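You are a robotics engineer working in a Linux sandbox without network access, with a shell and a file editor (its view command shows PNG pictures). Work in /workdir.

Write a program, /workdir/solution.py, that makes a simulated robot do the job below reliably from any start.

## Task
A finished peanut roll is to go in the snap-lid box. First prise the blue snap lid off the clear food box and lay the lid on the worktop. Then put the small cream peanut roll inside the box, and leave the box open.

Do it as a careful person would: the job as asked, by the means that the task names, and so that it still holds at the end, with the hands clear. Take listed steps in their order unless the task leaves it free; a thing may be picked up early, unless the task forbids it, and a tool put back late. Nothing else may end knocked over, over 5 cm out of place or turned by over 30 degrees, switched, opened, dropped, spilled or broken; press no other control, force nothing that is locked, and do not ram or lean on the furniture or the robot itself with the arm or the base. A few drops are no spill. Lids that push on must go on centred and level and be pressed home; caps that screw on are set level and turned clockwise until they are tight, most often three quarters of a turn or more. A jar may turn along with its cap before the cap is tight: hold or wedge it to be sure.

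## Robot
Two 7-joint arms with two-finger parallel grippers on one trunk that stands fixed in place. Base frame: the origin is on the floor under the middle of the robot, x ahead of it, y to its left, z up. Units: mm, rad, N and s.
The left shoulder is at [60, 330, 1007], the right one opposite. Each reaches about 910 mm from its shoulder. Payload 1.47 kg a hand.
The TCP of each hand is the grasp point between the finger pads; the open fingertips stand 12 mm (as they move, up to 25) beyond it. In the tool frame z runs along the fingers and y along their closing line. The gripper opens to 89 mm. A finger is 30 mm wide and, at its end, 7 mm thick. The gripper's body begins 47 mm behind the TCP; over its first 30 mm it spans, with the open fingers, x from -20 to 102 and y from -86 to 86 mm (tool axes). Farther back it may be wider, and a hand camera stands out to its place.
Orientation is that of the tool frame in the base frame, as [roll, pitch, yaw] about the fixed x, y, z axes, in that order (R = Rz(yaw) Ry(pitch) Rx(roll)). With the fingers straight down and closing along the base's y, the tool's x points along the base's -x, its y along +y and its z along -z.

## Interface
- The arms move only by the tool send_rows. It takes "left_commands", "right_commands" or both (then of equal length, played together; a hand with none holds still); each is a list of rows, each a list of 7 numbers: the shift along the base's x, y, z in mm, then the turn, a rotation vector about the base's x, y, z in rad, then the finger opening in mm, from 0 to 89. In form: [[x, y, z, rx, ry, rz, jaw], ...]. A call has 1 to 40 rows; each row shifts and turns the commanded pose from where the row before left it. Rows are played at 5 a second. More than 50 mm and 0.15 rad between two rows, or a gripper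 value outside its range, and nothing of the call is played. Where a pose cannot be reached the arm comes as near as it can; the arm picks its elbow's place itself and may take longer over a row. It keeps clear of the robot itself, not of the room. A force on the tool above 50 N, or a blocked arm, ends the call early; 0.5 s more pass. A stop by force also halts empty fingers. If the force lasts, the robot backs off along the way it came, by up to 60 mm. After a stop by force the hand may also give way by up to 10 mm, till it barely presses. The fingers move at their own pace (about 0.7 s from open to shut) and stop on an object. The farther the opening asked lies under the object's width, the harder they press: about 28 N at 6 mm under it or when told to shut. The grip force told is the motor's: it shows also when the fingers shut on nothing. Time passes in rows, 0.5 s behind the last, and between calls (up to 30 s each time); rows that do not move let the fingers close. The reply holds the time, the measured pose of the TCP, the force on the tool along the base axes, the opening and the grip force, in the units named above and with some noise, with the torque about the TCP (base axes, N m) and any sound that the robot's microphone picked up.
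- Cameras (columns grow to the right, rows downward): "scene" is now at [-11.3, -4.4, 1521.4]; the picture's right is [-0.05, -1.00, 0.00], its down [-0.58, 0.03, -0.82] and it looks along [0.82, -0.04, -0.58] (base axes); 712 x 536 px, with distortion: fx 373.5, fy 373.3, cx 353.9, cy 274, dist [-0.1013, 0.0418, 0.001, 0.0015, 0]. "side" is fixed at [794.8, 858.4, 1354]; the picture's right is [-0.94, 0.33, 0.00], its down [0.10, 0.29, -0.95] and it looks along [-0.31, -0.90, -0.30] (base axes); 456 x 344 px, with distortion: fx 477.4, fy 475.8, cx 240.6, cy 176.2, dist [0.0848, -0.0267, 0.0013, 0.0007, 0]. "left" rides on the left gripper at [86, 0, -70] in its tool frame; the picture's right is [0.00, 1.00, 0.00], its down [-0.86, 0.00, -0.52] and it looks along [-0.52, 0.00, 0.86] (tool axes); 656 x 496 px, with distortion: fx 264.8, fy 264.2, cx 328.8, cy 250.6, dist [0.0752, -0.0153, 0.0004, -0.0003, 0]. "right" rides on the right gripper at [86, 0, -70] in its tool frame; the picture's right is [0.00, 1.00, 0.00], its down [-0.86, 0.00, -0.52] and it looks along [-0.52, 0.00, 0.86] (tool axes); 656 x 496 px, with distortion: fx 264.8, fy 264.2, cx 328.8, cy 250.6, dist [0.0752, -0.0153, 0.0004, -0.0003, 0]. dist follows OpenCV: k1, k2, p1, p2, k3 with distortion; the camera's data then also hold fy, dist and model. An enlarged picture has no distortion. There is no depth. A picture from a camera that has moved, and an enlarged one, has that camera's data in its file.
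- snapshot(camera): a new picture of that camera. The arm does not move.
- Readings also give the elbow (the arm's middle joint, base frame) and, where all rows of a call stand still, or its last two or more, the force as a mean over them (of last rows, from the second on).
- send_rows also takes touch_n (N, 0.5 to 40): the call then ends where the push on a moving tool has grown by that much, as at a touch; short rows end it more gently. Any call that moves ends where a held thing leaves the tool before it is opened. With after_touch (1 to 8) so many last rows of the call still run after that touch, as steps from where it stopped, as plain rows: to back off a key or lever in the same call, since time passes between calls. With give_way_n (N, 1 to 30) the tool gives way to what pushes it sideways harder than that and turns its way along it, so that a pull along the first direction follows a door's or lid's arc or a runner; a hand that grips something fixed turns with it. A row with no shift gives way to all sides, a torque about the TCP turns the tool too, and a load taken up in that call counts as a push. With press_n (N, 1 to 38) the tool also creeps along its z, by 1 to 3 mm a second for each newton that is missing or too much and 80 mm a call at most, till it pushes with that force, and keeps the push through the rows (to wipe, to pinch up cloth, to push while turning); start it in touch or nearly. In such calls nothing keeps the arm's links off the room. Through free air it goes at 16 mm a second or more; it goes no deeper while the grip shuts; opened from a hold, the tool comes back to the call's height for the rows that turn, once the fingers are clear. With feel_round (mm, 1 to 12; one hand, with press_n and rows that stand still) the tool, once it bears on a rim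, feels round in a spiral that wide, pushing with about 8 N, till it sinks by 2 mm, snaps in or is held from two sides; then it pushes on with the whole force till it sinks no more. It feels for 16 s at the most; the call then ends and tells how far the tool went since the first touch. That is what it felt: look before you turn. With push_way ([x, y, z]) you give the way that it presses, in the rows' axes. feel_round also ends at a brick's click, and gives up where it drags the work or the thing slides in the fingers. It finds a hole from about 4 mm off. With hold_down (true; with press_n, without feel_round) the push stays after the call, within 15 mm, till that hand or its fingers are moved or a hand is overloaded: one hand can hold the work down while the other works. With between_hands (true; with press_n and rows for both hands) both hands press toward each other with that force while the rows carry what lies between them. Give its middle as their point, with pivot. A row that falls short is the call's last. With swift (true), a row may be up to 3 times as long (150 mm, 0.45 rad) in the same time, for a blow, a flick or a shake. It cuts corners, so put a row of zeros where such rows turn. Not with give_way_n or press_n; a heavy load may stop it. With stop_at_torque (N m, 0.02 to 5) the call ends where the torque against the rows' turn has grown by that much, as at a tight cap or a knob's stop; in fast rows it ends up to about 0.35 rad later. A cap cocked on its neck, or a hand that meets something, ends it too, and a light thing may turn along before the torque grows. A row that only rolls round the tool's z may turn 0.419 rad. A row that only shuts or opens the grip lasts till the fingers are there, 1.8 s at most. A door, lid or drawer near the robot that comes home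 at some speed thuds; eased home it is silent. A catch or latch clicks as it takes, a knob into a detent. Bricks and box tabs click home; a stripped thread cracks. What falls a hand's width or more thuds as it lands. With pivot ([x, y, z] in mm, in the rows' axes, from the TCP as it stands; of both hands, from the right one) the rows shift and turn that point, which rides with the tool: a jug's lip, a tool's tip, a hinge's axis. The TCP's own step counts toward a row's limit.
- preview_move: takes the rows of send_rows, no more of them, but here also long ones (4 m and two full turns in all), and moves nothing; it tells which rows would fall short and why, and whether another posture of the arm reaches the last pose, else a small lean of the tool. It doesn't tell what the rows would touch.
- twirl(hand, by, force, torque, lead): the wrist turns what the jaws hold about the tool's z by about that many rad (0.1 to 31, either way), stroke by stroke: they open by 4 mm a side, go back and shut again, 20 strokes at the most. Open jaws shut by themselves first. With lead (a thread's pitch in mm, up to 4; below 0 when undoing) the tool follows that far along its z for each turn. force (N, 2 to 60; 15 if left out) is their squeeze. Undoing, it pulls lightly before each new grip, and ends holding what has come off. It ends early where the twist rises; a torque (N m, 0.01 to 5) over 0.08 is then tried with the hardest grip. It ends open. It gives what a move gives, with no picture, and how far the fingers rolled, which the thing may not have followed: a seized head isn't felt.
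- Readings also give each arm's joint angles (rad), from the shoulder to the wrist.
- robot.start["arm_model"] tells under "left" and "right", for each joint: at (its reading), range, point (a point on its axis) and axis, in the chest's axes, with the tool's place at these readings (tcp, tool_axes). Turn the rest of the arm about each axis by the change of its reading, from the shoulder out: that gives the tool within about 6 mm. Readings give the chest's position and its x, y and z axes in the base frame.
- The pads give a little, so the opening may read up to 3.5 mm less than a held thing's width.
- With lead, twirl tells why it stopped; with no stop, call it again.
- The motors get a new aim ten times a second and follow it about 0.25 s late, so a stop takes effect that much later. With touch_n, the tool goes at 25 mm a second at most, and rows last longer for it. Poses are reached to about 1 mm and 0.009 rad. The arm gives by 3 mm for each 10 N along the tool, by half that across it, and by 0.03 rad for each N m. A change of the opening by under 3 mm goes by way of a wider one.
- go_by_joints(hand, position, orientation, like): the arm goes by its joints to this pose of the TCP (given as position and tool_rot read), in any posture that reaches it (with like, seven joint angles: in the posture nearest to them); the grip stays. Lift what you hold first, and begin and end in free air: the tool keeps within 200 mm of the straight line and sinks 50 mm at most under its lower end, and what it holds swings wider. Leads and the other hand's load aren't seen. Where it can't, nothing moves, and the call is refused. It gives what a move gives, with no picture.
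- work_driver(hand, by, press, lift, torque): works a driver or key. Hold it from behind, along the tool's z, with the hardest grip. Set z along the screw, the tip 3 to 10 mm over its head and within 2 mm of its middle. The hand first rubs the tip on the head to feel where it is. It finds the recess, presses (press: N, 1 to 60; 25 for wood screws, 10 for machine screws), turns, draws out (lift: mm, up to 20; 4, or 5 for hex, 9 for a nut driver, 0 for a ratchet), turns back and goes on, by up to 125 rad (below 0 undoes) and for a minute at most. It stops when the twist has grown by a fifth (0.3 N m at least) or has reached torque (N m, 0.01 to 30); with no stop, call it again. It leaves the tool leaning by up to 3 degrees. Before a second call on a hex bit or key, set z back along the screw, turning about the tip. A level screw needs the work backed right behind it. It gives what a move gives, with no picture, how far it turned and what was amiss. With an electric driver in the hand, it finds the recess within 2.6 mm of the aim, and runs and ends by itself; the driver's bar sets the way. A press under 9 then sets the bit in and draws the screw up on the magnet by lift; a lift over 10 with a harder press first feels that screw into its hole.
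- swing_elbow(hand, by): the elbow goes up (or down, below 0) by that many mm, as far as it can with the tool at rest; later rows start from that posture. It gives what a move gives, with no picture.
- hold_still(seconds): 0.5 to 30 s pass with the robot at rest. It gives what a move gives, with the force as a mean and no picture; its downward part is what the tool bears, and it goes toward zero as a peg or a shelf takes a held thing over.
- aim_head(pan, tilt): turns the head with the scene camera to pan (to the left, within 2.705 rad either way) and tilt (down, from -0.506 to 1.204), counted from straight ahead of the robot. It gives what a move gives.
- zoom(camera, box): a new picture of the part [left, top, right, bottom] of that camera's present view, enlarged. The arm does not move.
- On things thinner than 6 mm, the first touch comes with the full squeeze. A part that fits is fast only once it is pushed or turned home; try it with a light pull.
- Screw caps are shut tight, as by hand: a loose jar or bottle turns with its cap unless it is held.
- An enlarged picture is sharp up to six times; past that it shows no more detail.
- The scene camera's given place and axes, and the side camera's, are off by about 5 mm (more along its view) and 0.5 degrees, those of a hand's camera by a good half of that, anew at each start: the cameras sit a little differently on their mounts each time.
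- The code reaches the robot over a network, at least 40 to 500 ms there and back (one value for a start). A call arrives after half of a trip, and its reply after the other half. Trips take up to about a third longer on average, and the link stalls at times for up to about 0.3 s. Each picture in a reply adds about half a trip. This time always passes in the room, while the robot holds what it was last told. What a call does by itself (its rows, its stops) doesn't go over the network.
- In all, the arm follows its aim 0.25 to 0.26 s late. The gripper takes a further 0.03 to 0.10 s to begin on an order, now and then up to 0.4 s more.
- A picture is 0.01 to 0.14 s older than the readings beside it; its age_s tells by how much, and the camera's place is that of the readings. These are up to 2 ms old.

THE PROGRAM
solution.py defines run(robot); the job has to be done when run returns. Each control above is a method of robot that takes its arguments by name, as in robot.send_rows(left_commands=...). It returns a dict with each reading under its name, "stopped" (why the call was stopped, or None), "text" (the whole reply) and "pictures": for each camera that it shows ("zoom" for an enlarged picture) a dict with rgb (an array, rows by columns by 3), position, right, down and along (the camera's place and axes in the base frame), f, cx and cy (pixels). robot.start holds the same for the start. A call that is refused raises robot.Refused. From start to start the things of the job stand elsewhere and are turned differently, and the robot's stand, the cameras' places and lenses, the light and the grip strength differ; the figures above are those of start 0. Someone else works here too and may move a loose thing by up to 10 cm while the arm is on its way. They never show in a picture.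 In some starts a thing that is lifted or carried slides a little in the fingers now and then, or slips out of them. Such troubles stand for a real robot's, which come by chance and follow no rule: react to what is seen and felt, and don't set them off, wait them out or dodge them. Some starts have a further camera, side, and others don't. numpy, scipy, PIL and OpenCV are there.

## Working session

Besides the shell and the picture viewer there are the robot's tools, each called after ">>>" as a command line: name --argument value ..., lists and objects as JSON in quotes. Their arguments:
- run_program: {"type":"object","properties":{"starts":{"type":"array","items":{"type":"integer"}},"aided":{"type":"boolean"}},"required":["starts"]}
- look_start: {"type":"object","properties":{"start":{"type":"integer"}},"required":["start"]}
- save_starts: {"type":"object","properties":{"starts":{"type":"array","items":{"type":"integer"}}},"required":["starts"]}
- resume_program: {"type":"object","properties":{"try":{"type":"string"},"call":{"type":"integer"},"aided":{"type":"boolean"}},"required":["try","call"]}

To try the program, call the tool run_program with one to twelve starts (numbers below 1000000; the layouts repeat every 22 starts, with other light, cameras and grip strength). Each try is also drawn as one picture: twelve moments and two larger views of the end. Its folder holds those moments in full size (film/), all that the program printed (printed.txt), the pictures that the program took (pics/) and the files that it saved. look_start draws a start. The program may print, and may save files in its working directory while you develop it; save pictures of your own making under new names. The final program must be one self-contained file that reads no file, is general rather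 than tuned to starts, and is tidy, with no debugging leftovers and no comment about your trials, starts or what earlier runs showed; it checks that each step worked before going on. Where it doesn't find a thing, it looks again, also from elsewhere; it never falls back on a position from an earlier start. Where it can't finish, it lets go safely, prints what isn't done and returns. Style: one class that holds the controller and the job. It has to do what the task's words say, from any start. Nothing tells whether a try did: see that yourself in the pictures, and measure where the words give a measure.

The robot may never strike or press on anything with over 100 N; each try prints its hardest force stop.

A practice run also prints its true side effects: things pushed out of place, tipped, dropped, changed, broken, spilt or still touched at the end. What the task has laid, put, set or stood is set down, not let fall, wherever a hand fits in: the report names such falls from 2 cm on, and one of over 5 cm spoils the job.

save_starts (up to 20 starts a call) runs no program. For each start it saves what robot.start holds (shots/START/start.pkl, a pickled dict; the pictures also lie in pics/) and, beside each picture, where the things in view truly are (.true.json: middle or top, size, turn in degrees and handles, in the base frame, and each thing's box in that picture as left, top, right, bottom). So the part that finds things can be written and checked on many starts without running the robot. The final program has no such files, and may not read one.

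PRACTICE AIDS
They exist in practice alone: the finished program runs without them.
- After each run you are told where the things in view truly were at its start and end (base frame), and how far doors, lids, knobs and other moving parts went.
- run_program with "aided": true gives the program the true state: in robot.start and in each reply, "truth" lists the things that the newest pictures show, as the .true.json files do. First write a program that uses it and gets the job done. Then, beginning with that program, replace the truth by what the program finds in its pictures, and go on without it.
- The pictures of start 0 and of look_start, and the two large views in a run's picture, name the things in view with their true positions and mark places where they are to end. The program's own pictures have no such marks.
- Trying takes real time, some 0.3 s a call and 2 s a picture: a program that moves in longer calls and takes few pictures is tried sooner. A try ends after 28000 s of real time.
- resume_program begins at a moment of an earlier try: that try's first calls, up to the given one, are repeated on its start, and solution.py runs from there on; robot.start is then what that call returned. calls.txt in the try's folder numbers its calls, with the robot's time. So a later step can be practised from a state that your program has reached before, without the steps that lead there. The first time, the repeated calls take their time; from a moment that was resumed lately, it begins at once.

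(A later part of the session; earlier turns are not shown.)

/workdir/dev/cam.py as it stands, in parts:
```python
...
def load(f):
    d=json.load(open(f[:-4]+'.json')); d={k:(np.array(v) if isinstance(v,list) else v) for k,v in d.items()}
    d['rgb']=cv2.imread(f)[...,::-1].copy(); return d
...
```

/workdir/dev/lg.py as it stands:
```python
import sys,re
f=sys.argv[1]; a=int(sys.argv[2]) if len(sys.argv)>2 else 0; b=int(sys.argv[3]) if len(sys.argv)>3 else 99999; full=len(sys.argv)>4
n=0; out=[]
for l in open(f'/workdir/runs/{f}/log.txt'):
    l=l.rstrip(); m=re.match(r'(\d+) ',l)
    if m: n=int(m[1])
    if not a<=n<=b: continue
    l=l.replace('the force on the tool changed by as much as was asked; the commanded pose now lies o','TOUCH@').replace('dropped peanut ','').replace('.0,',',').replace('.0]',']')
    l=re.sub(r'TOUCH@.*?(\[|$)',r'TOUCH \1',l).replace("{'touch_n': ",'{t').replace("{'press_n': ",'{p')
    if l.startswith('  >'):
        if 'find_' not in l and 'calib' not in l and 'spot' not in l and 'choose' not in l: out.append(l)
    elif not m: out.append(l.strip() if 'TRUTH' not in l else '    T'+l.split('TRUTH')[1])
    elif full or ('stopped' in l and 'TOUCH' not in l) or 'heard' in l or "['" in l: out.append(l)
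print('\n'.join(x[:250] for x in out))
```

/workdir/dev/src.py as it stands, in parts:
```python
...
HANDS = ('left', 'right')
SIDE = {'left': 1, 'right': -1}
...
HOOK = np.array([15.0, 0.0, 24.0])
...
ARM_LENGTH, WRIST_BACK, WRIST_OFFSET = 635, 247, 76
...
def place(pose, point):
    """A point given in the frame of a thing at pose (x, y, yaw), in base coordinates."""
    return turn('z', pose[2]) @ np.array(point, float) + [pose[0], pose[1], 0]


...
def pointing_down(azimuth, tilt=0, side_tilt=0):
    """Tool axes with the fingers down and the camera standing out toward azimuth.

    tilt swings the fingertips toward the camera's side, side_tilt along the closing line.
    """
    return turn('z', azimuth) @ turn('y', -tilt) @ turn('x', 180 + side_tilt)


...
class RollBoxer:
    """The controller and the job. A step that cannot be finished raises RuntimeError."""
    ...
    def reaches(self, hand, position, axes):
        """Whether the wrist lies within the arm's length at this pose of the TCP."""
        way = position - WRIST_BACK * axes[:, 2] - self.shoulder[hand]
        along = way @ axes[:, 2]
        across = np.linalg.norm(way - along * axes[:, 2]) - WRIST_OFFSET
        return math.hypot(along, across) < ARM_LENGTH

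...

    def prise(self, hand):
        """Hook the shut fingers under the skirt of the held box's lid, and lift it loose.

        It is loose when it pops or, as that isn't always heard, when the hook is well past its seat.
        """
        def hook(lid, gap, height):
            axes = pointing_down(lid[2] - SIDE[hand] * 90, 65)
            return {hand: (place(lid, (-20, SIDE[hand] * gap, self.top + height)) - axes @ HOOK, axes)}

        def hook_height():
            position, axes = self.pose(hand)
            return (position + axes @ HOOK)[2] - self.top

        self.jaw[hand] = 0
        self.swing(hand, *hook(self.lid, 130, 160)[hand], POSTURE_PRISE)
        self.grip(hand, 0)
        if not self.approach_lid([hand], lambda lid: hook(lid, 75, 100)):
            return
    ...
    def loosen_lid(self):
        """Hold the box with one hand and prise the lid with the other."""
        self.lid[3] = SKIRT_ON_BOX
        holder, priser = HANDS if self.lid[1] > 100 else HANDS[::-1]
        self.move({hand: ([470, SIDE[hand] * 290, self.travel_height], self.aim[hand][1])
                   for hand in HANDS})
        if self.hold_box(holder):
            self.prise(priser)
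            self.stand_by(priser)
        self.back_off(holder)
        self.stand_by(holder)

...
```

```bash
cd /workdir; ls runs | tail -15; d=$(ls -d runs/028_start4* | head -1); ls $d; grep -n REFUSED $d/log.txt | cut -c1-900 | head -3; cat $d/printed.txt; cat dev/mk.sh; cat dev/inj.py; cat /tmp/modes.py; cat dev/tail.py
```

```text
027_start7
027_start8
027_start9
028_start0
028_start1
028_start12
028_start14
028_start2
028_start3
028_start4
028_start5
028_start6
028_start7
028_start8
028_start9
calls.txt
film
film.png
find_lid_012.pkl
find_lid_016.pkl
find_lid_019.pkl
find_lid_038.pkl
find_lid_042.pkl
find_lid_045.pkl
log.txt
pics
printed.txt
solution.py
76:  REFUSED go_by_joints {'hand': 'left', 'position': [717.0666579772692, 114.94036818999408, 1027.887522728358], 'like': [0.5, 0.4, -0.2, 1.8, 1.5, 1.2, -2.1], 'orientation': [-3.141592653589793, -1.1344640137963142, -2.0158552860534504]} it found no way there; nothing moved
77:  REFUSED go_by_joints {'hand': 'left', 'position': [717.0666579772692, 114.94036818999408, 1042.887522728358], 'like': [0.5, 0.4, -0.2, 1.8, 1.5, 1.2, -2.1], 'orientation': [-3.141592653589793, -1.1344640137963142, -2.0158552860534504]} it found no way there; nothing moved
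78:  REFUSED go_by_joints {'hand': 'left', 'position': [717.0666579772692, 114.94036818999408, 1057.887522728358], 'like': [0.5, 0.4, -0.2, 1.8, 1.5, 1.2, -2.1], 'orientation': [-3.141592653589793, -1.1344640137963142, -2.0158552860534504]} it found no way there; nothing moved
Not done: take the lid off and lay it on the worktop, put the roll in the box (the left arm finds no way).
cd /workdir; if [ "$1" = final ]; then cp dev/src.py solution.py; else cat dev/src.py dev/tail.py > solution.py; fi; python3 -m py_compile solution.py && echo built


# ---- practice: staged troubles
class _Staged(RollBoxer):
    mode, used = None, False
    def once(self, name):
        if self.mode[0] == name and not self.used:
            self.used = True
            _log('  STAGED', self.mode)
            return True
    def loosen_lid(self):
        if self.once('boxbelief'):
            self.lid[:3] += self.mode[1]
        if self.once('fake_loose'):
            self.latched = False
            return
        if self.once('shove'):
            dx, dy, dyaw = self.mode[1]
            self.lid[3] = SKIRT_ON_BOX
            self.move({hand: ([470, SIDE[hand] * 290, self.travel_height], self.aim[hand][1]) for hand in HANDS})
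            if self.hold_box('right'):
                p, a = self.aim['right']; c = place(self.lid, (0, 0, 0)); R = turn('z', dyaw)
                self.shift({'right': 6 * UP})
                self.move({'right': (R @ (p - c) + c + [dx, dy, 6], R @ a)}, step=15)
                self.shift({'right': -6 * UP}, step=2)
            self.back_off('right'); self.stand_by('right')
            return
        super().loosen_lid()
    def carry_lid(self):
        if self.once('lidbelief'):
            self.lid[:3] += self.mode[1]
        super().carry_lid()
    def pick_roll(self):
        if self.once('rollbelief'):
            self.roll[:3] += self.mode[1]
        return super().pick_roll()
    def put_in_box(self, hand):
        if self.once('putbelief'):
            self.box[:3] += self.mode[1]
        return super().put_in_box(hand)
def run(robot):
    b = _Staged(_Spy(robot))
    t = {x['name']: x.get('centre') for x in robot.start['truth']}
    key = tuple(int(v) for v in t['lid'][:2])
    b.mode = _MODES[key]
    b.run()
_MODES={(600,-177):('boxbelief',(30,85,0)), (600,-51):('fake_loose',), (650,47):('shove',(-20,95,0)), (600,-113):('shove',(20,-70,25)),
(600,-85):('shove',(70,50,-25)), (600,-171):('rollbelief',(-50,-70,0)), (600,-178):('putbelief',(0,70,0)), (594,0):('lidbelief',(-30,-80,0)),
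(592,-50):('boxbelief',(-80,-40,0)), (600,-134):('putbelief',(-60,-40,0)), (650,-134):('shove',(90,-30,0)), (600,-82):('rollbelief',(20,25,0))}


# ---- practice logging
_LOG = open('log.txt', 'w')
def _log(*a):
    print(*a, file=_LOG, flush=True)
def _r(v):
    return None if v is None else np.round(np.array(v, float), 1).tolist()
class _Spy:
    def __init__(s, robot):
        s.robot, s.start, s.Refused, s.n, s.seen = robot, robot.start, robot.Refused, 0, {}
    def __getattr__(s, name):
        def call(**kw):
            s.n += 1
            try:
                r = getattr(s.robot, name)(**kw)
            except s.Refused as e:
                s.n -= 1
                _log('  REFUSED', name, kw if name == 'go_by_joints' else '', e)
                raise
            if 'left_position' in r:
                hs = [h for h in HANDS if h + '_commands' in kw or kw.get('hand') == h]
                extra = [l for l in r['text'].split('\n') if not l.startswith(('left', 'right', 'chest', 'head', 'time', 'stopped', 'truth'))]
                _log(s.n, name[:4], r['time'], *[f"{h[0]} {r[h+'_position']} F{r.get(h+'_mean force', r[h+'_wrist_force'])} w{r[h+'_gripper_width']}/{r[h+'_finger_force']}" for h in hs],
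                     {k: v for k, v in kw.items() if k in ('touch_n', 'press_n')} or '', (r['stopped'] or '')[:150], [e[:200] for e in extra] or '')
            for t in r.get('truth', []):
                if t['name'] in ('lid', 'food box', 'dropped peanut roll') and t['centre'][0] < 850 and abs(t['centre'][1]) < 480:
                    now = (t['centre'], t['yaw'], t['tilt'])
                    if s.seen.get(t['name']) != now:
                        s.seen[t['name']] = now
                        _log('      TRUTH', s.n, t['name'], *now)
            return r
        return call
def _trace(name):
    f = getattr(RollBoxer, name)
    def g(self, *a, **k):
        name == 'fit' or _log('  >', name)
        r = f(self, *a, **k)
        if name == 'fit':
            _log('   fit', a[1], _r(r[0]), round(r[1], 2))
            return r
        try:
            _log('  <', name, r if isinstance(r, (bool, str)) else _r(r))
        except Exception:
            _log('  <', name, str(r)[:300].replace('\n', ' '))
        if name == 'find_lid' and self.free is not None and len(a[0]) > 2:
            _log('   edge', self.front_edge())
        if name == 'calibrate':
            _log('   top', self.top, {h: np.round(m, 4).tolist() for h, m in self.mount.items()})
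        return r
    setattr(RollBoxer, name, g)
for _n in ('calibrate', 'fit', 'find_lid', 'find_roll', 'find_box', 'choose_grasp', 'measure_roll', 'pale_spots', 'hold_box', 'prise', 'carry_lid', 'lid_spot', 'pick_roll', 'pinch', 'put_in_box', 'set_roll_aside', 'let_go'):
    if hasattr(RollBoxer, _n):
        _trace(_n)
import pickle as _pk
def _small(v):
    return {k: (x.astype(np.uint8) if k == 'rgb' else x) for k, x in v.items() if k not in ('grain', 'blue', 'veil')}
def _keep(name):
    f = getattr(RollBoxer, name)
    def g(self, v, *a):
        st = {k: getattr(self, k) for k in ('top', 'free', 'box', 'lid', 'roll')}
        r = f(self, v, *a)
        _pk.dump(dict(v=[_small(x) for x in v] if isinstance(v, list) else _small(v), a=a, r=r, st=st, truth=dict(self.robot.seen)), open(f'{name}_{self.robot.n:03d}.pkl', 'wb'))
        return r
    setattr(RollBoxer, name, g)
for _n in ('measure_roll', 'find_box', 'find_lid'):
    _keep(_n)
def run(robot):
    RollBoxer(_Spy(robot)).run()
```

```bash
cd /workdir; cp dev/src.py dev/src_c.py; python3 - <<'E'
import re
s=open('dev/src.py').read()
s=s.replace('''    def prise(self, hand):
        """Hook the shut fingers under the skirt of the held box's lid, and lift it loose.

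        It is loose when it pops or, as that isn't always heard, when the hook is well past its seat.
        """
        def hook(lid, gap, height):
            axes = pointing_down(lid[2] - SIDE[hand] * 90, 65)
            return {hand: (place(lid, (-20, SIDE[hand] * gap, self.top + height)) - axes @ HOOK, axes)}

''','''    def hook_pose(self, hand, lid, gap, height):
        """The pose with the shut fingers' upper edge that far from the lid's middle line."""
        axes = pointing_down(lid[2] - SIDE[hand] * 90, 65)
        return place(lid, (-20, SIDE[hand] * gap, self.top + height)) - axes @ HOOK, axes

    def prise(self, hand):
        """Hook the shut fingers under the skirt of the held box's lid, and lift it loose.

        It is loose when it pops or, as that isn't always heard, when the hook is well past its seat.
        """
        def hook(lid, gap, height):
            return {hand: self.hook_pose(hand, lid, gap, height)}

''')
s=s.replace('''        holder, priser = HANDS if self.lid[1] > 100 else HANDS[::-1]
''','''        holder, priser = HANDS if self.lid[1] > 100 else HANDS[::-1]
        able = [hand for hand in HANDS if self.reaches(hand, *self.hook_pose(hand, self.lid, 130, 160))]
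        if able == [holder]:
            holder, priser = priser, holder
''')
open('dev/src.py','w').write(s)
E
cd dev; python3 - <<'E'
import json,pickle,glob,math,numpy as np,src
from src import *
class R: pass
st=pickle.load(open(sorted(glob.glob('../shots/*/start.pkl'))[0],'rb'))
r=R(); r.start=st
b=RollBoxer(r); b.top=870
def stretch(hand,p,a):
    way = p - WRIST_BACK * a[:, 2] - b.shoulder[hand]
    along = way @ a[:, 2]
    across = np.linalg.norm(way - along * a[:, 2]) - WRIST_OFFSET
    return round(math.hypot(along, across))
for lid in [(600,-177,0),(650,-134,0),(650,47,0),(594,0,0),(742,-164,0),(670,-38,-25),(620,-183,25),(630,139,0),(750,47,0),(700,-230,0),(650,-234,0),(650,-134,-15),(700,-134,-10)]:
    print(lid,[stretch(h,*b.hook_pose(h,np.array(lid,float),130,160)) for h in HANDS],[stretch(h,*b.hook_pose(h,np.array(lid,float),40,41)) for h in HANDS])
for f in sorted(glob.glob('../shots/*/pics/*scene.true.json')+glob.glob('../shots/*/*scene.true.json'),key=lambda f:int(f.split('/')[2])):
    t=json.load(open(f))
    t=t if isinstance(t,list) else t.get('things',t)
    print(f.split('/')[2],[(x['name'][:6],[round(c) for c in x['centre']],x['yaw']) for x in t if x['name'] in('lid','dropped peanut roll')])
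E
python3 dist.py '028_*' 2>&1 | cut -c1-220 | head -60
```

```text
(600, -177, 0) [474, 515] [492, 465]
(650, -134, 0) [513, 542] [522, 503]
(650, 47, 0) [518, 508] [494, 501]
(594, 0, 0) [457, 457] [440, 440]
(742, -164, 0) [607, 637] [619, 599]
(670, -38, -25) [696, 376] [649, 403]
(620, -183, 25) [375, 689] [445, 614]
(630, 139, 0) [526, 495] [485, 505]
(750, 47, 0) [615, 606] [594, 600]
(700, -230, 0) [582, 625] [605, 576]
(650, -234, 0) [537, 584] [562, 531]
(650, -134, -15) [613, 441] [594, 426]
(700, -134, -10) [628, 521] [617, 501]
0 [('droppe', [511, 70, 875], 111.0), ('lid', [600, -177, 929], 0.0)]
1 [('droppe', [625, 198, 875], 150.0), ('lid', [600, -51, 929], 0.0)]
2 [('droppe', [702, 324, 875], 2.0), ('lid', [650, 47, 929], 0.0)]
3 [('droppe', [506, 199, 875], -82.0), ('lid', [600, -113, 929], 0.0)]
4 [('droppe', [658, 183, 875], -89.0), ('lid', [600, -85, 929], 0.0)]
5 [('droppe', [657, 137, 875], -65.0), ('lid', [600, -171, 929], 0.0)]
6 [('droppe', [602, -3, 875], 55.0), ('lid', [600, -178, 929], 0.0)]
7 [('droppe', [594, 327, 875], 104.0), ('lid', [594, 0, 929], 0.0)]
8 [('droppe', [553, 290, 875], -99.0), ('lid', [592, -50, 929], 0.0)]
9 [('droppe', [546, 146, 875], -54.0), ('lid', [600, -134, 929], 0.0)]
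10 [('droppe', [480, 167, 875], 81.0), ('lid', [600, -110, 929], 0.0)]
11 [('droppe', [547, -154, 875], -90.0), ('lid', [600, -53, 929], 0.0)]
12 [('droppe', [591, 41, 875], 58.0), ('lid', [650, -134, 929], 0.0)]
13 [('droppe', [671, -101, 875], 113.0), ('lid', [600, -193, 929], 0.0)]
14 [('droppe', [649, 153, 875], 21.0), ('lid', [600, -82, 929], 0.0)]
15 [('droppe', [563, -244, 875], 144.0), ('lid', [600, -143, 929], 0.0)]
16 [('droppe', [726, 104, 875], -169.0), ('lid', [556, -50, 929], 0.0)]
17 [('droppe', [507, 35, 875], -179.0), ('lid', [527, -50, 929], 0.0)]
18 [('droppe', [613, 72, 875], -162.0), ('lid', [600, -153, 929], 0.0)]
19 [('droppe', [695, 90, 875], 88.0), ('lid', [650, -183, 929], 0.0)]
028_start0 {} []
028_start1 {'carry_lid': 2} ['33:food box moved 20 in carry_lid', '34:food box moved 110 in carry_lid', '35:food box moved 111 in carry_lid', '36:food box moved 22 in carry_lid', '37:food box moved 21 in carry_lid', '38:
028_start12 {'hold_box': 2} ['24:food box moved 94 in hold_box', '24:lid moved 95 in hold_box']
028_start14 {'pick_roll': 2} []
028_start2 {'hold_box': 2} ['24:food box moved 98 in hold_box', '24:lid moved 98 in hold_box']
028_start3 {'hold_box': 2} ['24:food box moved 72 in hold_box', '24:lid moved 71 in hold_box']
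028_start4 {'hold_box': 2, 'let_go': 1} ['24:food box moved 85 in hold_box', '24:lid moved 86 in hold_box', 'REFUSED', 'REFUSED', 'REFUSED', 'REFUSED']
028_start5 {'pick_roll': 2} []
028_start6 {'pick_roll': 2, 'pinch': 2, 'put_in_box': 2, 'set_roll_aside': 1} []
028_start7 {} []
028_start8 {} []
028_start9 {'pick_roll': 2, 'pinch': 2, 'put_in_box': 2, 'set_roll_aside': 1} []
```

```bash
cd /workdir; cat > /tmp/modes.py <<'E'
_MODES={(600,-85):('shove',(70,50,-25)), (600,-177):('shove',(50,40,-20)), (600,-51):('shove',(-70,-60,-15)), (600,-113):('shove',(-60,-70,15)),
(650,47):('shove',(20,90,20)), (594,0):('shove',(-90,20,0))}
E
cat dev/src.py dev/tail.py dev/inj.py /tmp/modes.py > solution.py; python3 -m py_compile solution.py && echo ok; awk 'length>104{print FILENAME": "FNR": "length}' dev/src.py; python3 -m pyflakes dev/src.py 2>&1 | head; for c in $(grep -oE '^[A-Z_, ]+ =' dev/src.py | tr -d '=,' ); do n=$(grep -cw $c dev/src.py); [ $n -lt 2 ] && echo unused $c; done; for f in $(grep -oE 'def [a-z_]+' dev/src.py | cut -c5-); do n=$(grep -cw $f dev/src.py); [ $n -lt 2 ] && echo unused $f; done; true
```

```text
ok
dev/src.py: 450: 105
dev/src.py: 474: 107
dev/src.py: 485: 105
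dev/src.py: 823: 106
dev/src.py: 1025: 106
python3.13: No module named pyflakes
unused __init__
```

>>> run_program --starts '[4,0,1,3,2,7]' --aided true

```text
start 4: the program ran to its end; ended at 235 s after 156 calls; force stops 0; side effects: none; picture: runs/029_start4/film.png
truly, at the start (base frame, mm): food box middle [600.0, -85.0, 900.0], turned 0.0 degrees; frying cupboard worktop top [758.0, -280.0, 870.0], turned -90.0 degrees; dropped peanut roll middle [658.0, 183.0, 875.0], turned -89.0 degrees; lid middle [600.0, -85.0, 929.0], turned 0.0 degrees; kitchen scale tare button middle [512.0, 445.0, 929.0], slid to -0.0 (shut 0.0, open 2.0)
truly, at the end (base frame, mm): food box middle [672.0, -38.0, 900.0], turned -24.0 degrees; frying cupboard worktop top [758.0, -280.0, 870.0], turned -90.0 degrees; dropped peanut roll middle [682.0, -42.0, 879.0], turned -113.0 degrees; kitchen scale tare button middle [512.0, 445.0, 929.0], slid to -0.0 (shut 0.0, open 2.0); kitchen scale middle [598.0, 500.0, 919.0], turned -90.0 degrees; lid middle [591.0, -243.0, 888.0], turned -24.0 degrees; colander middle [850.0, -300.0, 932.0], turned 0.0 degrees
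truly, parts that move: kitchen scale tare button slides from 0 (shut) to 2 (open) mm: -0 at the start, -0 to -0 on the way, -0 at the end; left frying cupboard door turns from 0 (shut) to 108 (open) degrees: 0 at the start, 0 to 0 on the way, 0 at the end; deep fryer heat dial turns from 270 (shut) to 0 (open) degrees: 270 at the start, 270 to 270 on the way, 270 at the end
Done: the lid lies on the worktop and the roll is in the open box.

start 0: the program ran to its end; ended at 285 s after 150 calls; force stops 0; side effects: none; picture: runs/029_start0/film.png
truly, at the start (base frame, mm): food box middle [600.0, -177.0, 900.0], turned 0.0 degrees; frying cupboard worktop top [758.0, -280.0, 870.0], turned -90.0 degrees; dropped peanut roll middle [511.0, 70.0, 875.0], turned 111.0 degrees; lid middle [600.0, -177.0, 929.0], turned 0.0 degrees; kitchen scale tare button middle [512.0, 445.0, 929.0], slid to -0.0 (shut 0.0, open 2.0)
truly, at the end (base frame, mm): food box middle [653.0, -137.0, 900.0], turned -20.0 degrees; frying cupboard worktop top [758.0, -280.0, 870.0], turned -90.0 degrees; dropped peanut roll middle [658.0, -147.0, 879.0], turned 72.0 degrees; kitchen scale tare button middle [512.0, 445.0, 929.0], slid to -0.0 (shut 0.0, open 2.0); kitchen scale middle [598.0, 500.0, 919.0], turned -90.0 degrees; lid middle [576.0, -300.0, 888.0], turned -20.0 degrees; colander middle [850.0, -300.0, 932.0], turned 0.0 degrees; kitchen roll middle [958.0, 93.0, 985.0], turned 0.0 degrees
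truly, parts that move: kitchen scale tare button slides from 0 (shut) to 2 (open) mm: -0 at the start, -0 to -0 on the way, -0 at the end; deep fryer heat dial turns from 270 (shut) to 0 (open) degrees: 270 at the start, 270 to 270 on the way, 270 at the end; left frying cupboard door turns from 0 (shut) to 108 (open) degrees: 0 at the start, 0 to 0 on the way, 0 at the end
Done: the lid lies on the worktop and the roll is in the open box.

start 1: the program ran to its end; ended at 293 s after 153 calls; force stops 0; side effects: none; picture: runs/029_start1/film.png
truly, at the start (base frame, mm): food box middle [600.0, -51.0, 900.0], turned 0.0 degrees; frying cupboard worktop top [758.0, -230.0, 870.0], turned -90.0 degrees; dropped peanut roll middle [625.0, 198.0, 875.0], turned 150.0 degrees; lid middle [600.0, -51.0, 929.0], turned 0.0 degrees; kitchen scale tare button middle [512.0, 495.0, 929.0], slid to -0.0 (shut 0.0, open 2.0)
truly, at the end (base frame, mm): food box middle [533.0, -113.0, 900.0], turned -14.0 degrees; frying cupboard worktop top [758.0, -230.0, 870.0], turned -90.0 degrees; dropped peanut roll middle [531.0, -116.0, 879.0], turned 76.0 degrees; kitchen scale tare button middle [512.0, 495.0, 929.0], slid to -0.0 (shut 0.0, open 2.0); kitchen scale middle [598.0, 550.0, 919.0], turned -90.0 degrees; lid middle [576.0, -309.0, 888.0], turned -14.0 degrees; colander middle [850.0, -250.0, 932.0], turned 0.0 degrees
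truly, parts that move: kitchen scale tare button slides from 0 (shut) to 2 (open) mm: -0 at the start, -0 to -0 on the way, -0 at the end; deep fryer heat dial turns from 270 (shut) to 0 (open) degrees: 270 at the start, 270 to 270 on the way, 270 at the end; left frying cupboard door turns from 0 (shut) to 108 (open) degrees: 0 at the start, 0 to 0 on the way, 0 at the end; right frying cupboard door turns from 0 (shut) to 108 (open) degrees: 0 at the start, 0 to 0 on the way, 0 at the end
Done: the lid lies on the worktop and the roll is in the open box.

start 3: the program ran to its end; ended at 318 s after 219 calls; force stops 0; side effects: none; picture: runs/029_start3/film.png
truly, at the start (base frame, mm): food box middle [600.0, -113.0, 900.0], turned 0.0 degrees; frying cupboard worktop top [758.0, -230.0, 870.0], turned -90.0 degrees; dropped peanut roll middle [506.0, 199.0, 875.0], turned -82.0 degrees; lid middle [600.0, -113.0, 929.0], turned 0.0 degrees
truly, at the end (base frame, mm): food box middle [541.0, -182.0, 900.0], turned 16.0 degrees; frying cupboard worktop top [758.0, -230.0, 870.0], turned -90.0 degrees; dropped peanut roll middle [506.0, 199.0, 875.0], turned -82.0 degrees; lid middle [541.0, -182.0, 929.0], turned 16.0 degrees; kitchen scale tare button middle [512.0, 495.0, 929.0], slid to -0.0 (shut 0.0, open 2.0); kitchen scale middle [598.0, 550.0, 919.0], turned -90.0 degrees
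truly, parts that move: kitchen scale tare button slides from 0 (shut) to 2 (open) mm: -0 at the start, -0 to -0 on the way, -0 at the end; left frying cupboard door turns from 0 (shut) to 108 (open) degrees: 0 at the start, 0 to 0 on the way, 0 at the end
Not done: take the lid off and lay it on the worktop, put the roll in the box (the lid does not come loose).

start 2: the program ran to its end; ended at 234 s after 152 calls; force stops 0; side effects: none; picture: runs/029_start2/film.png
truly, at the start (base frame, mm): food box middle [650.0, 47.0, 900.0], turned 0.0 degrees; frying cupboard worktop top [808.0, -230.0, 870.0], turned -90.0 degrees; dropped peanut roll middle [702.0, 324.0, 875.0], turned 2.0 degrees; lid middle [650.0, 47.0, 929.0], turned 0.0 degrees; kitchen scale tare button middle [562.0, 495.0, 929.0], slid to -0.0 (shut 0.0, open 2.0)
truly, at the end (base frame, mm): food box middle [673.0, 137.0, 900.0], turned 20.0 degrees; frying cupboard worktop top [808.0, -230.0, 870.0], turned -90.0 degrees; dropped peanut roll middle [673.0, 134.0, 879.0], turned -70.0 degrees; lid middle [631.0, -93.0, 888.0], turned 20.0 degrees; deep fryer heat dial middle [641.0, -655.0, 960.0], turned to 270.0 degrees (shut 270.0, open 0.0); kitchen scale tare button middle [562.0, 495.0, 929.0], slid to -0.0 (shut 0.0, open 2.0)
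truly, parts that move: kitchen scale tare button slides from 0 (shut) to 2 (open) mm: -0 at the start, -0 to -0 on the way, -0 at the end; deep fryer heat dial turns from 270 (shut) to 0 (open) degrees: 270 at the start, 270 to 270 on the way, 270 at the end; left frying cupboard door turns from 0 (shut) to 108 (open) degrees: 0 at the start, 0 to 0 on the way, 0 at the end; top sink unit drawer slides from 0 (shut) to 475 (open) mm: 0 at the start, 0 to 0 on the way, 0 at the end
Done: the lid lies on the worktop and the roll is in the open box.

start 7: the program ran to its end; ended at 72 s after 48 calls; force stops 0; side effects: food box tipped; food box was pushed out of place; picture: runs/029_start7/film.png
truly, at the start (base frame, mm): food box middle [594.0, 0.0, 900.0], turned 0.0 degrees; frying cupboard worktop top [808.0, -230.0, 870.0], turned -90.0 degrees; dropped peanut roll middle [594.0, 327.0, 875.0], turned 104.0 degrees; lid middle [594.0, 0.0, 929.0], turned 0.0 degrees; kitchen scale tare button middle [562.0, 495.0, 929.0], slid to -0.0 (shut 0.0, open 2.0)
truly, at the end (base frame, mm): food box middle [512.0, 88.0, 42.0], turned -143.0 degrees; frying cupboard worktop top [808.0, -230.0, 870.0], turned -90.0 degrees; dropped peanut roll middle [594.0, 327.0, 875.0], turned 104.0 degrees; kitchen scale tare button middle [562.0, 495.0, 929.0], slid to -0.0 (shut 0.0, open 2.0); kitchen scale middle [648.0, 550.0, 919.0], turned -90.0 degrees; deep fryer heat dial middle [641.0, -655.0, 960.0], turned to 270.0 degrees (shut 270.0, open 0.0); fryer basket middle [742.0, -590.0, 1023.0], turned -90.0 degrees; deep fryer middle [808.0, -590.0, 970.0], turned -90.0 degrees; colander middle [900.0, -250.0, 932.0], turned 0.0 degrees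; kitchen roll middle [952.0, 270.0, 985.0], turned 0.0 degrees; lid middle [958.0, 510.0, 1029.0], turned -90.0 degrees
truly, parts that move: kitchen scale tare button slides from 0 (shut) to 2 (open) mm: -0 at the start, -0 to -0 on the way, -0 at the end; deep fryer heat dial turns from 270 (shut) to 0 (open) degrees: 270 at the start, 270 to 270 on the way, 270 at the end; left frying cupboard door turns from 0 (shut) to 108 (open) degrees: 0 at the start, 0 to 0 on the way, 0 at the end
Not done: take the lid off and lay it on the worktop, put the roll in the box (cannot see the lid).
```

```bash
cd /workdir; python3 dev/lg.py 029_start7 18 34 1 | cut -c1-250 | tail -40; echo ------; python3 dev/lg.py 029_start3 28 80 1 | cut -c1-300 | head -90
```

```text
18 send 38.2 r [472.6, -0.1, 893.5] F[0.03, -0.17, -0.12] w88.5/0.0
fit blue [593.6, -2.1, -0.5, 52] 0.68
< find_lid [593.6, -2.1, -0.5, 52]
20 send 39.4 r [493.3, -0.3, 893.9] F[0.3, 0.9, -0.2] w88.5/0.0
21 send 41.7 r [538.7, 1, 893.5] F[0.2, 0.1, -0.1] w88.5/0.1 {t4}
22 send 43.3 r [538.5, 1, 893.8] F[-0.02, 0.12, -0.32] w78.2/28.0
    T 22 food box [595, 1, 900] 0.0 0
    T 22 lid [595, 1, 929] 0.0 0
< hold_box True
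23 send 44.1 r [538.6, 1, 899.7] F[0.2, 0.5, 0.1] w78.6/0.1
    T 23 food box [594, 1, 902] 0.0 2
    T 23 lid [595, 1, 931] 0.0 2
24 send 46.1 r [447.3, 20.3, 899.7] F[0.5, -0.1, -0.7] w78.6/27.5
    T 24 food box [503, 20, 902] 0.0 1
    T 24 lid [504, 20, 931] 0.0 1
25 send 47.2 r [446.9, 20.4, 896.4] F[-1.3, -0.3, 3.7] w78.6/28.0
    T 25 food box [503, 20, 900] 0.0 1
    T 25 lid [503, 20, 929] 0.0 1
26 send 49.2 r [446.9, 20.4, 896.2] F[-0.02, -0.26, -0.33] w88.6/0.0
    T 26 food box [500, 20, 899] 0.0 5
    T 26 lid [497, 20, 928] 0.0 5
27 send 50.8 r [380.3, 20.2, 903] F[0, 0, 0.4] w88.6/0.2
    T 27 food box [420, 20, 192] -179.0 168
28 send 52.0 r [380.6, 20.4, 1021.2] F[-0.5, -0.7, -0.6] w88.6/0.2   ['heard: thud, thud']
    T 28 food box [512, 88, 42] -143.0 76
29 go_b 56.1 r [469.7, -290.4, 1160.5] F[-0.6, 0.4, 0.5] w88.6/0.2
30 send 58.5 l [500.1, 299.1, 1161.1] F[-0.5, -0.5, 0.2] w88.9/0.0 r [500.5, -299.6, 1159.8] F[0.4, -0.2, -0.2] w88.6/0.0
33 send 60.5 l [560.6, 229.2, 1160] F[-0.4, -0.2, 0.4] w88.9/0.0 r [561, -229.9, 1160.1] F[1.7, -0.2, 0.5] w88.6/0.1
------
28 send 58.6 r [419.2, -215.3, 1017.8] F[0, 0, 0.6] w88.7/0.0
29 go_b 65.8 r [469.8, -289.9, 1226.3] F[0.3, 0, -0.2] w88.7/0.0
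30 send 69.0 l [500.5, 300.1, 1225.9] F[-0.5, 0.7, 0] w88.5/0.1 r [500.5, -299, 1226] F[-0.9, 0.7, 0.2] w88.7/0.0
33 send 71.4 l [560, 229.8, 1224.5] F[-0.1, 0.7, 0.2] w88.5/0.0 r [561, -228.7, 1226.5] F[-0.5, 0.2, 0.8] w88.7/0.1
36 send 73.9 l [519.9, 120.7, 1225.3] F[0.2, 0.2, -0.4] w88.5/0.1 r [520.4, -120, 1226.9] F[0.5, 0.1, 0.2] w88.7/0.0
fit blue [539, -180.8, 16, 52] 0.88
< find_lid [539, -180.8, 16, 52]
edge 456
39 send 77.8 l [469.4, 291.1, 1225.4] F[0.3, -1.2, -0.3] w88.5/0.0 r [469.5, -290.6, 1226.5] F[0.4, -0.1, 0.4] w88.7/0.0
  > hold_box
REFUSED go_by_joints {'hand': 'right', 'position': [378.48495942890315, -226.78806492746293, 1024.0895392641603], 'like': [0.8, 0.5, -0.2, 2.6, 0.6, -1.1, 0.1], 'orientation': [3.141592653589793, -1.2740903539558606, 0.27925268031909267]} it found no
REFUSED go_by_joints {'hand': 'right', 'position': [378.48495942890315, -226.78806492746293, 1039.0895392641603], 'like': [0.8, 0.5, -0.2, 2.6, 0.6, -1.1, 0.1], 'orientation': [3.141592653589793, -1.2740903539558606, 0.27925268031909267]} it found no
REFUSED go_by_joints {'hand': 'right', 'position': [378.48495942890315, -226.78806492746293, 1054.0895392641603], 'like': [0.8, 0.5, -0.2, 2.6, 0.6, -1.1, 0.1], 'orientation': [3.141592653589793, -1.2740903539558606, 0.27925268031909267]} it found no
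40 go_b 82.2 r [378.7, -226.9, 1069.5] F[0.1, 0.6, -0.3] w88.7/0.0
41 send 83.8 r [385.8, -224.2, 1048] F[-0.3, 0.6, -0.2] w88.7/0.1
fit blue [541.8, -182, 16.5, 52] 0.81
< find_lid [541.8, -182, 16.5, 52]
43 send 85.2 r [385.8, -224.4, 1048.1] F[-0.7, 0.4, -0.6] w88.7/0.0 {t4}
< hold_box False
44 send 86.6 r [385.8, -224.4, 1048.1] F[0.15, -0.08, -0.1] w88.7/0.0
45 send 87.4 r [385.9, -224.4, 1048.1] F[-0.3, -0.8, -0.8] w88.7/0.1
46 send 88.3 r [385.9, -224.4, 1048.1] F[0.01, -0.06, -0.17] w88.7/0.0
47 go_b 92.9 r [469.7, -290.2, 1225.9] F[-0.8, 0.9, 0.6] w88.7/0.1
48 send 95.4 l [500, 299.8, 1225.6] F[-0.2, 0.1, 0.4] w88.5/0.1 r [500.6, -299.7, 1226.6] F[0.5, 0.5, 0.6] w88.7/0.1
51 send 97.7 l [559.8, 228.6, 1225.4] F[-0.4, -0.4, 0.5] w88.5/0.0 r [559.8, -228.9, 1226.1] F[0.4, -0.1, 0.7] w88.7/0.1
54 send 100.2 l [519.4, 119.3, 1226.3] F[-0.1, -1.1, -0.2] w88.5/0.2 r [519.4, -119.7, 1226.6] F[-0.4, -0.4, -0.1] w88.7/0.1
fit blue [539.3, -180.7, 16, 52] 0.89
< find_lid [539.3, -180.7, 16, 52]
edge 458
57 send 104.0 l [469.1, 289.7, 1225.8] F[0.3, 0.4, 0.3] w88.5/0.1 r [469.9, -289.3, 1225.4] F[0.4, 0.2, -1.3] w88.7/0.0
  > hold_box
REFUSED go_by_joints {'hand': 'right', 'position': [378.7735399320775, -226.7077850961304, 1024.0895392641603], 'like': [0.8, 0.5, -0.2, 2.6, 0.6, -1.1, 0.1], 'orientation': [3.141592653589793, -1.2740903539558606, 0.27925268031909267]} it found no w
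REFUSED go_by_joints {'hand': 'right', 'position': [378.7735399320775, -226.7077850961304, 1039.0895392641603], 'like': [0.8, 0.5, -0.2, 2.6, 0.6, -1.1, 0.1], 'orientation': [3.141592653589793, -1.2740903539558606, 0.27925268031909267]} it found no w
REFUSED go_by_joints {'hand': 'right', 'position': [378.7735399320775, -226.7077850961304, 1054.0895392641603], 'like': [0.8, 0.5, -0.2, 2.6, 0.6, -1.1, 0.1], 'orientation': [3.141592653589793, -1.2740903539558606, 0.27925268031909267]} it found no w
58 go_b 108.6 r [379, -226.9, 1069.2] F[-0.5, 0.4, -0.1] w88.7/0.0
59 send 110.2 r [386.6, -223.6, 1046.9] F[0.1, 0.8, -0.2] w88.7/0.1
fit blue [541.8, -182, 16.5, 52] 0.81
< find_lid [541.8, -182, 16.5, 52]
61 send 111.5 r [386.4, -223.7, 1047.1] F[-0.6, -1.1, -0.3] w88.7/0.1 {t4}
< hold_box False
62 send 112.9 r [386.4, -223.7, 1047.1] F[0.07, -0.22, 0.15] w88.7/0.1
63 send 113.8 r [386.4, -223.7, 1047.1] F[0.3, -0.3, 0.3] w88.7/0.1
64 send 114.6 r [386.4, -223.7, 1047.1] F[-0.32, 0.08, -0.23] w88.7/0.0
65 go_b 119.3 r [470, -290.4, 1225.7] F[0.5, 0.3, 0.2] w88.7/0.2
66 send 121.7 l [500.7, 299.2, 1225.6] F[0.8, 0, -0.8] w88.5/0.1 r [501.1, -299.7, 1226.5] F[0.5, -0.4, -0.4] w88.7/0.1
69 send 123.8 l [560.6, 228.8, 1225.9] F[0.5, 0, -0.1] w88.5/0.1 r [560.5, -229.3, 1226.3] F[0.6, 0, -0.3] w88.7/0.1
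72 send 126.5 l [519.6, 118.9, 1226.3] F[0.8, -0.8, 0.1] w88.5/0.0 r [519.8, -118.5, 1227] F[0.3, 0, 0.7] w88.7/0.0
fit blue [539.1, -180.4, 16, 52] 0.89
< find_lid [539.1, -180.4, 16, 52]
edge 458
75 send 131.2 l [471, 289.9, 1225.7] F[-0.4, 0.1, 0.4] w88.5/0.0 r [471.2, -289.1, 1225.5] F[0, 0.9, 0.1] w88.7/0.0
  > hold_box
REFUSED go_by_joints {'hand': 'right', 'position': [378.5507515423525, -226.4203774055086, 1024.0895392641603], 'like': [0.8, 0.5, -0.2, 2.6, 0.6, -1.1, 0.1], 'orientation': [3.141592653589793, -1.2740903539558606, 0.27925268031909267]} it found no w
REFUSED go_by_joints {'hand': 'right', 'position': [378.5507515423525, -226.4203774055086, 1039.0895392641603], 'like': [0.8, 0.5, -0.2, 2.6, 0.6, -1.1, 0.1], 'orientation': [3.141592653589793, -1.2740903539558606, 0.27925268031909267]} it found no w
REFUSED go_by_joints {'hand': 'right', 'position': [378.5507515423525, -226.4203774055086, 1054.0895392641603], 'like': [0.8, 0.5, -0.2, 2.6, 0.6, -1.1, 0.1], 'orientation': [3.141592653589793, -1.2740903539558606, 0.27925268031909267]} it found no w
76 go_b 135.6 r [378.8, -225.8, 1068.4] F[-0.2, 0.6, -0.2] w88.7/0.1
77 send 137.9 r [385.2, -224.6, 1047.3] F[-0.3, -0.3, -0.2] w88.7/0.1
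fit blue [543, -181.5, 17, 52] 0.73
< find_lid [543, -181.5, 17, 52]
79 send 139.2 r [385.3, -224.5, 1047.5] F[-0.3, -0.5, -1.5] w88.7/0.2 {t4}
< hold_box False
80 send 140.6 r [385.3, -224.5, 1047.4] F[-0.08, -0.31, 0.1] w88.7/0.1
```

View /workdir/runs/029_start3/film.png

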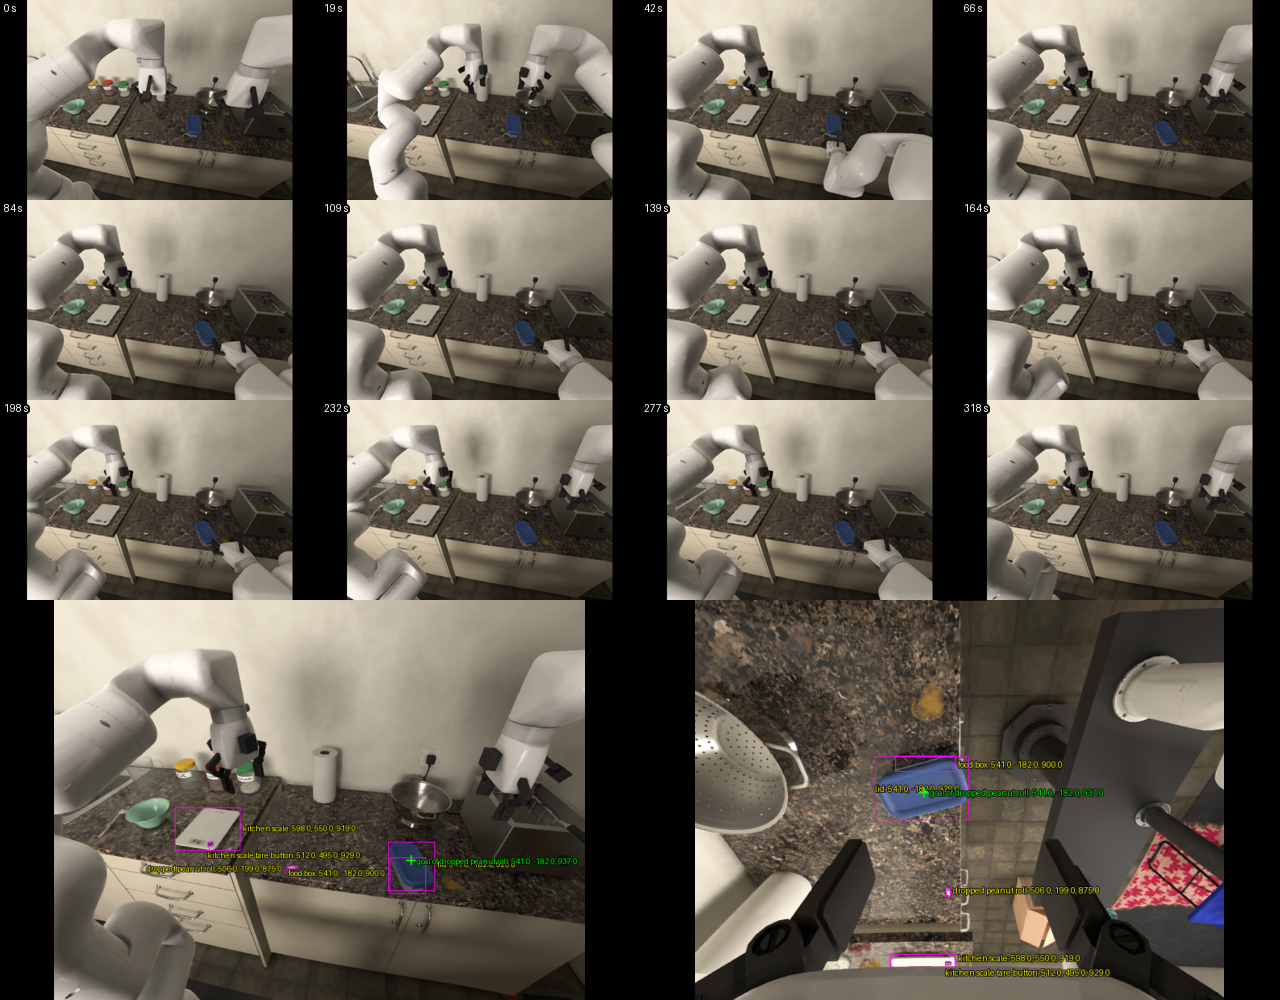

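```bash
cd /workdir; awk 'length>100{print FNR": "$0}' dev/src.py
```

```text
99:     return np.append(axes @ (local.min(axis=0) + local.max(axis=0)) / 2, yaw), *np.ptp(local, axis=0)
209:         """A picture as a view: with its camera's true place, and a mask of what no gripper hides."""
253:         """Find the worktop's height and the cameras' mounts, so that all views of its pattern meet."""
270:                         spots.append((grid[r, c], grid[r + dr + patch - reach, c + dc + patch - reach]))
308:         """For each pose (x, y, yaw, height), the step in a feature across the thing's silhouette."""
397:             layers.append(seen * (tone[..., 1] - 3 * np.maximum(tone[..., 2] - 1.05 * tone[..., 1], 0)))
398:         pale = cv2.morphologyEx(np.sort(layers, axis=0)[-2].astype(np.float32), cv2.MORPH_OPEN, disc(5))
399:         score = cv2.GaussianBlur(cv2.morphologyEx(pale, cv2.MORPH_TOPHAT, np.ones((21, 21))), (0, 0), 4)
413:         ground = colours[seen & (grid[..., 0] > edge + 5) & (colours[..., 2] < 1.3 * colours[..., 0])]
418:         for layer, level in itertools.product((green, green - 5 * np.maximum(blue - 0.95 * green, 0)),
428:                 if abs(length - ROLL_LENGTH) > 8 or abs(width - ROLL_WIDTH - 1) > 5 or pose[0] < edge:
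433:                 body &= colours.max(axis=2) <= max(245, np.percentile(colours.max(axis=2)[body], 20))
450:         eye = np.array([np.clip(spot[0] - back, 400, 640), np.clip(spot[1] - SIDE[hand] * 35, -330, 330),
474:                 if abs(self.wrist_roll(hand, *goals[hand]) - self.wrist_roll(hand, *self.aim[hand])) > 120:
485:         """Find the lid and the box, and the roll if asked; where one isn't seen, look from elsewhere."""
519:         goals = {hand: (np.array(position, float), axes) for hand, (position, axes) in goals.items()}
668:         It is loose when it pops or, as that isn't always heard, when the hook is well past its seat.
700:         able = [hand for hand in HANDS if self.reaches(hand, *self.hook_pose(hand, self.lid, 130, 160))]
723:         """The best pose for the lid: on bare worktop, clear of box and roll, in reach of both hands."""
729:             spot = np.array([*place(self.box, (dx, side * dy, 0))[:2], self.box[2], SKIRT_ON_WORKTOP])
736:             cost = abs(dy - 235) * 0.3 + abs(dx) * 0.3 + 1500 * (1 - cover) + 400 * (1 - room.mean())
738:                 gap = min(outside(self.roll, spot, LID_SKIRT), outside(self.roll, spot, (10, 80, 5)))
753:         return self.shift(dict.fromkeys(HANDS, np.asarray(way, float)), press_n=6, between_hands=True,
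765:         """Carry the lid along these ways in turn; returns whether it got there between the hands."""
806:             arrived = self.bear_along(lift) and not self.latched and self.bear_along(aside, way - aside)
808:             if arrived and on_box and abs(self.heels()[0][2] - taken_at) < 6:    # the box came along
823:         raise RuntimeError('the lid does not come loose' if self.latched else 'the lid cannot be carried')
834:         from_lid = np.maximum(outside(points, self.lid, LID_SKIRT), height - self.lid[3] - LID_HEIGHT)
838:         """The height of what a thing at this point would lie on: the box, the lid or the worktop."""
848:         position = place(roll, (0, 0, 0)) - axes @ (-tilt / 4, 0, tip_reach(opening) - ROLL_HEIGHT / 2)
874:                         choices.append((cost + awkward + 70 * (not delivers[hand]), hand, span, angles))
878:         """Whether the fingers bear on something with that force; a faint one shows only at times."""
900:             stopped = self.swivel(hand, position, self.aim[hand][1] if axes is None else axes, step=15)
990:                 self.reaches(hand, position + (share + 0.05) * way + UP * up, axes) for up in (0, 70)):
1025:         spots.sort(key=lambda spot: np.linalg.norm(spot - position) + 1.5 * np.linalg.norm(spot - middle))
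```

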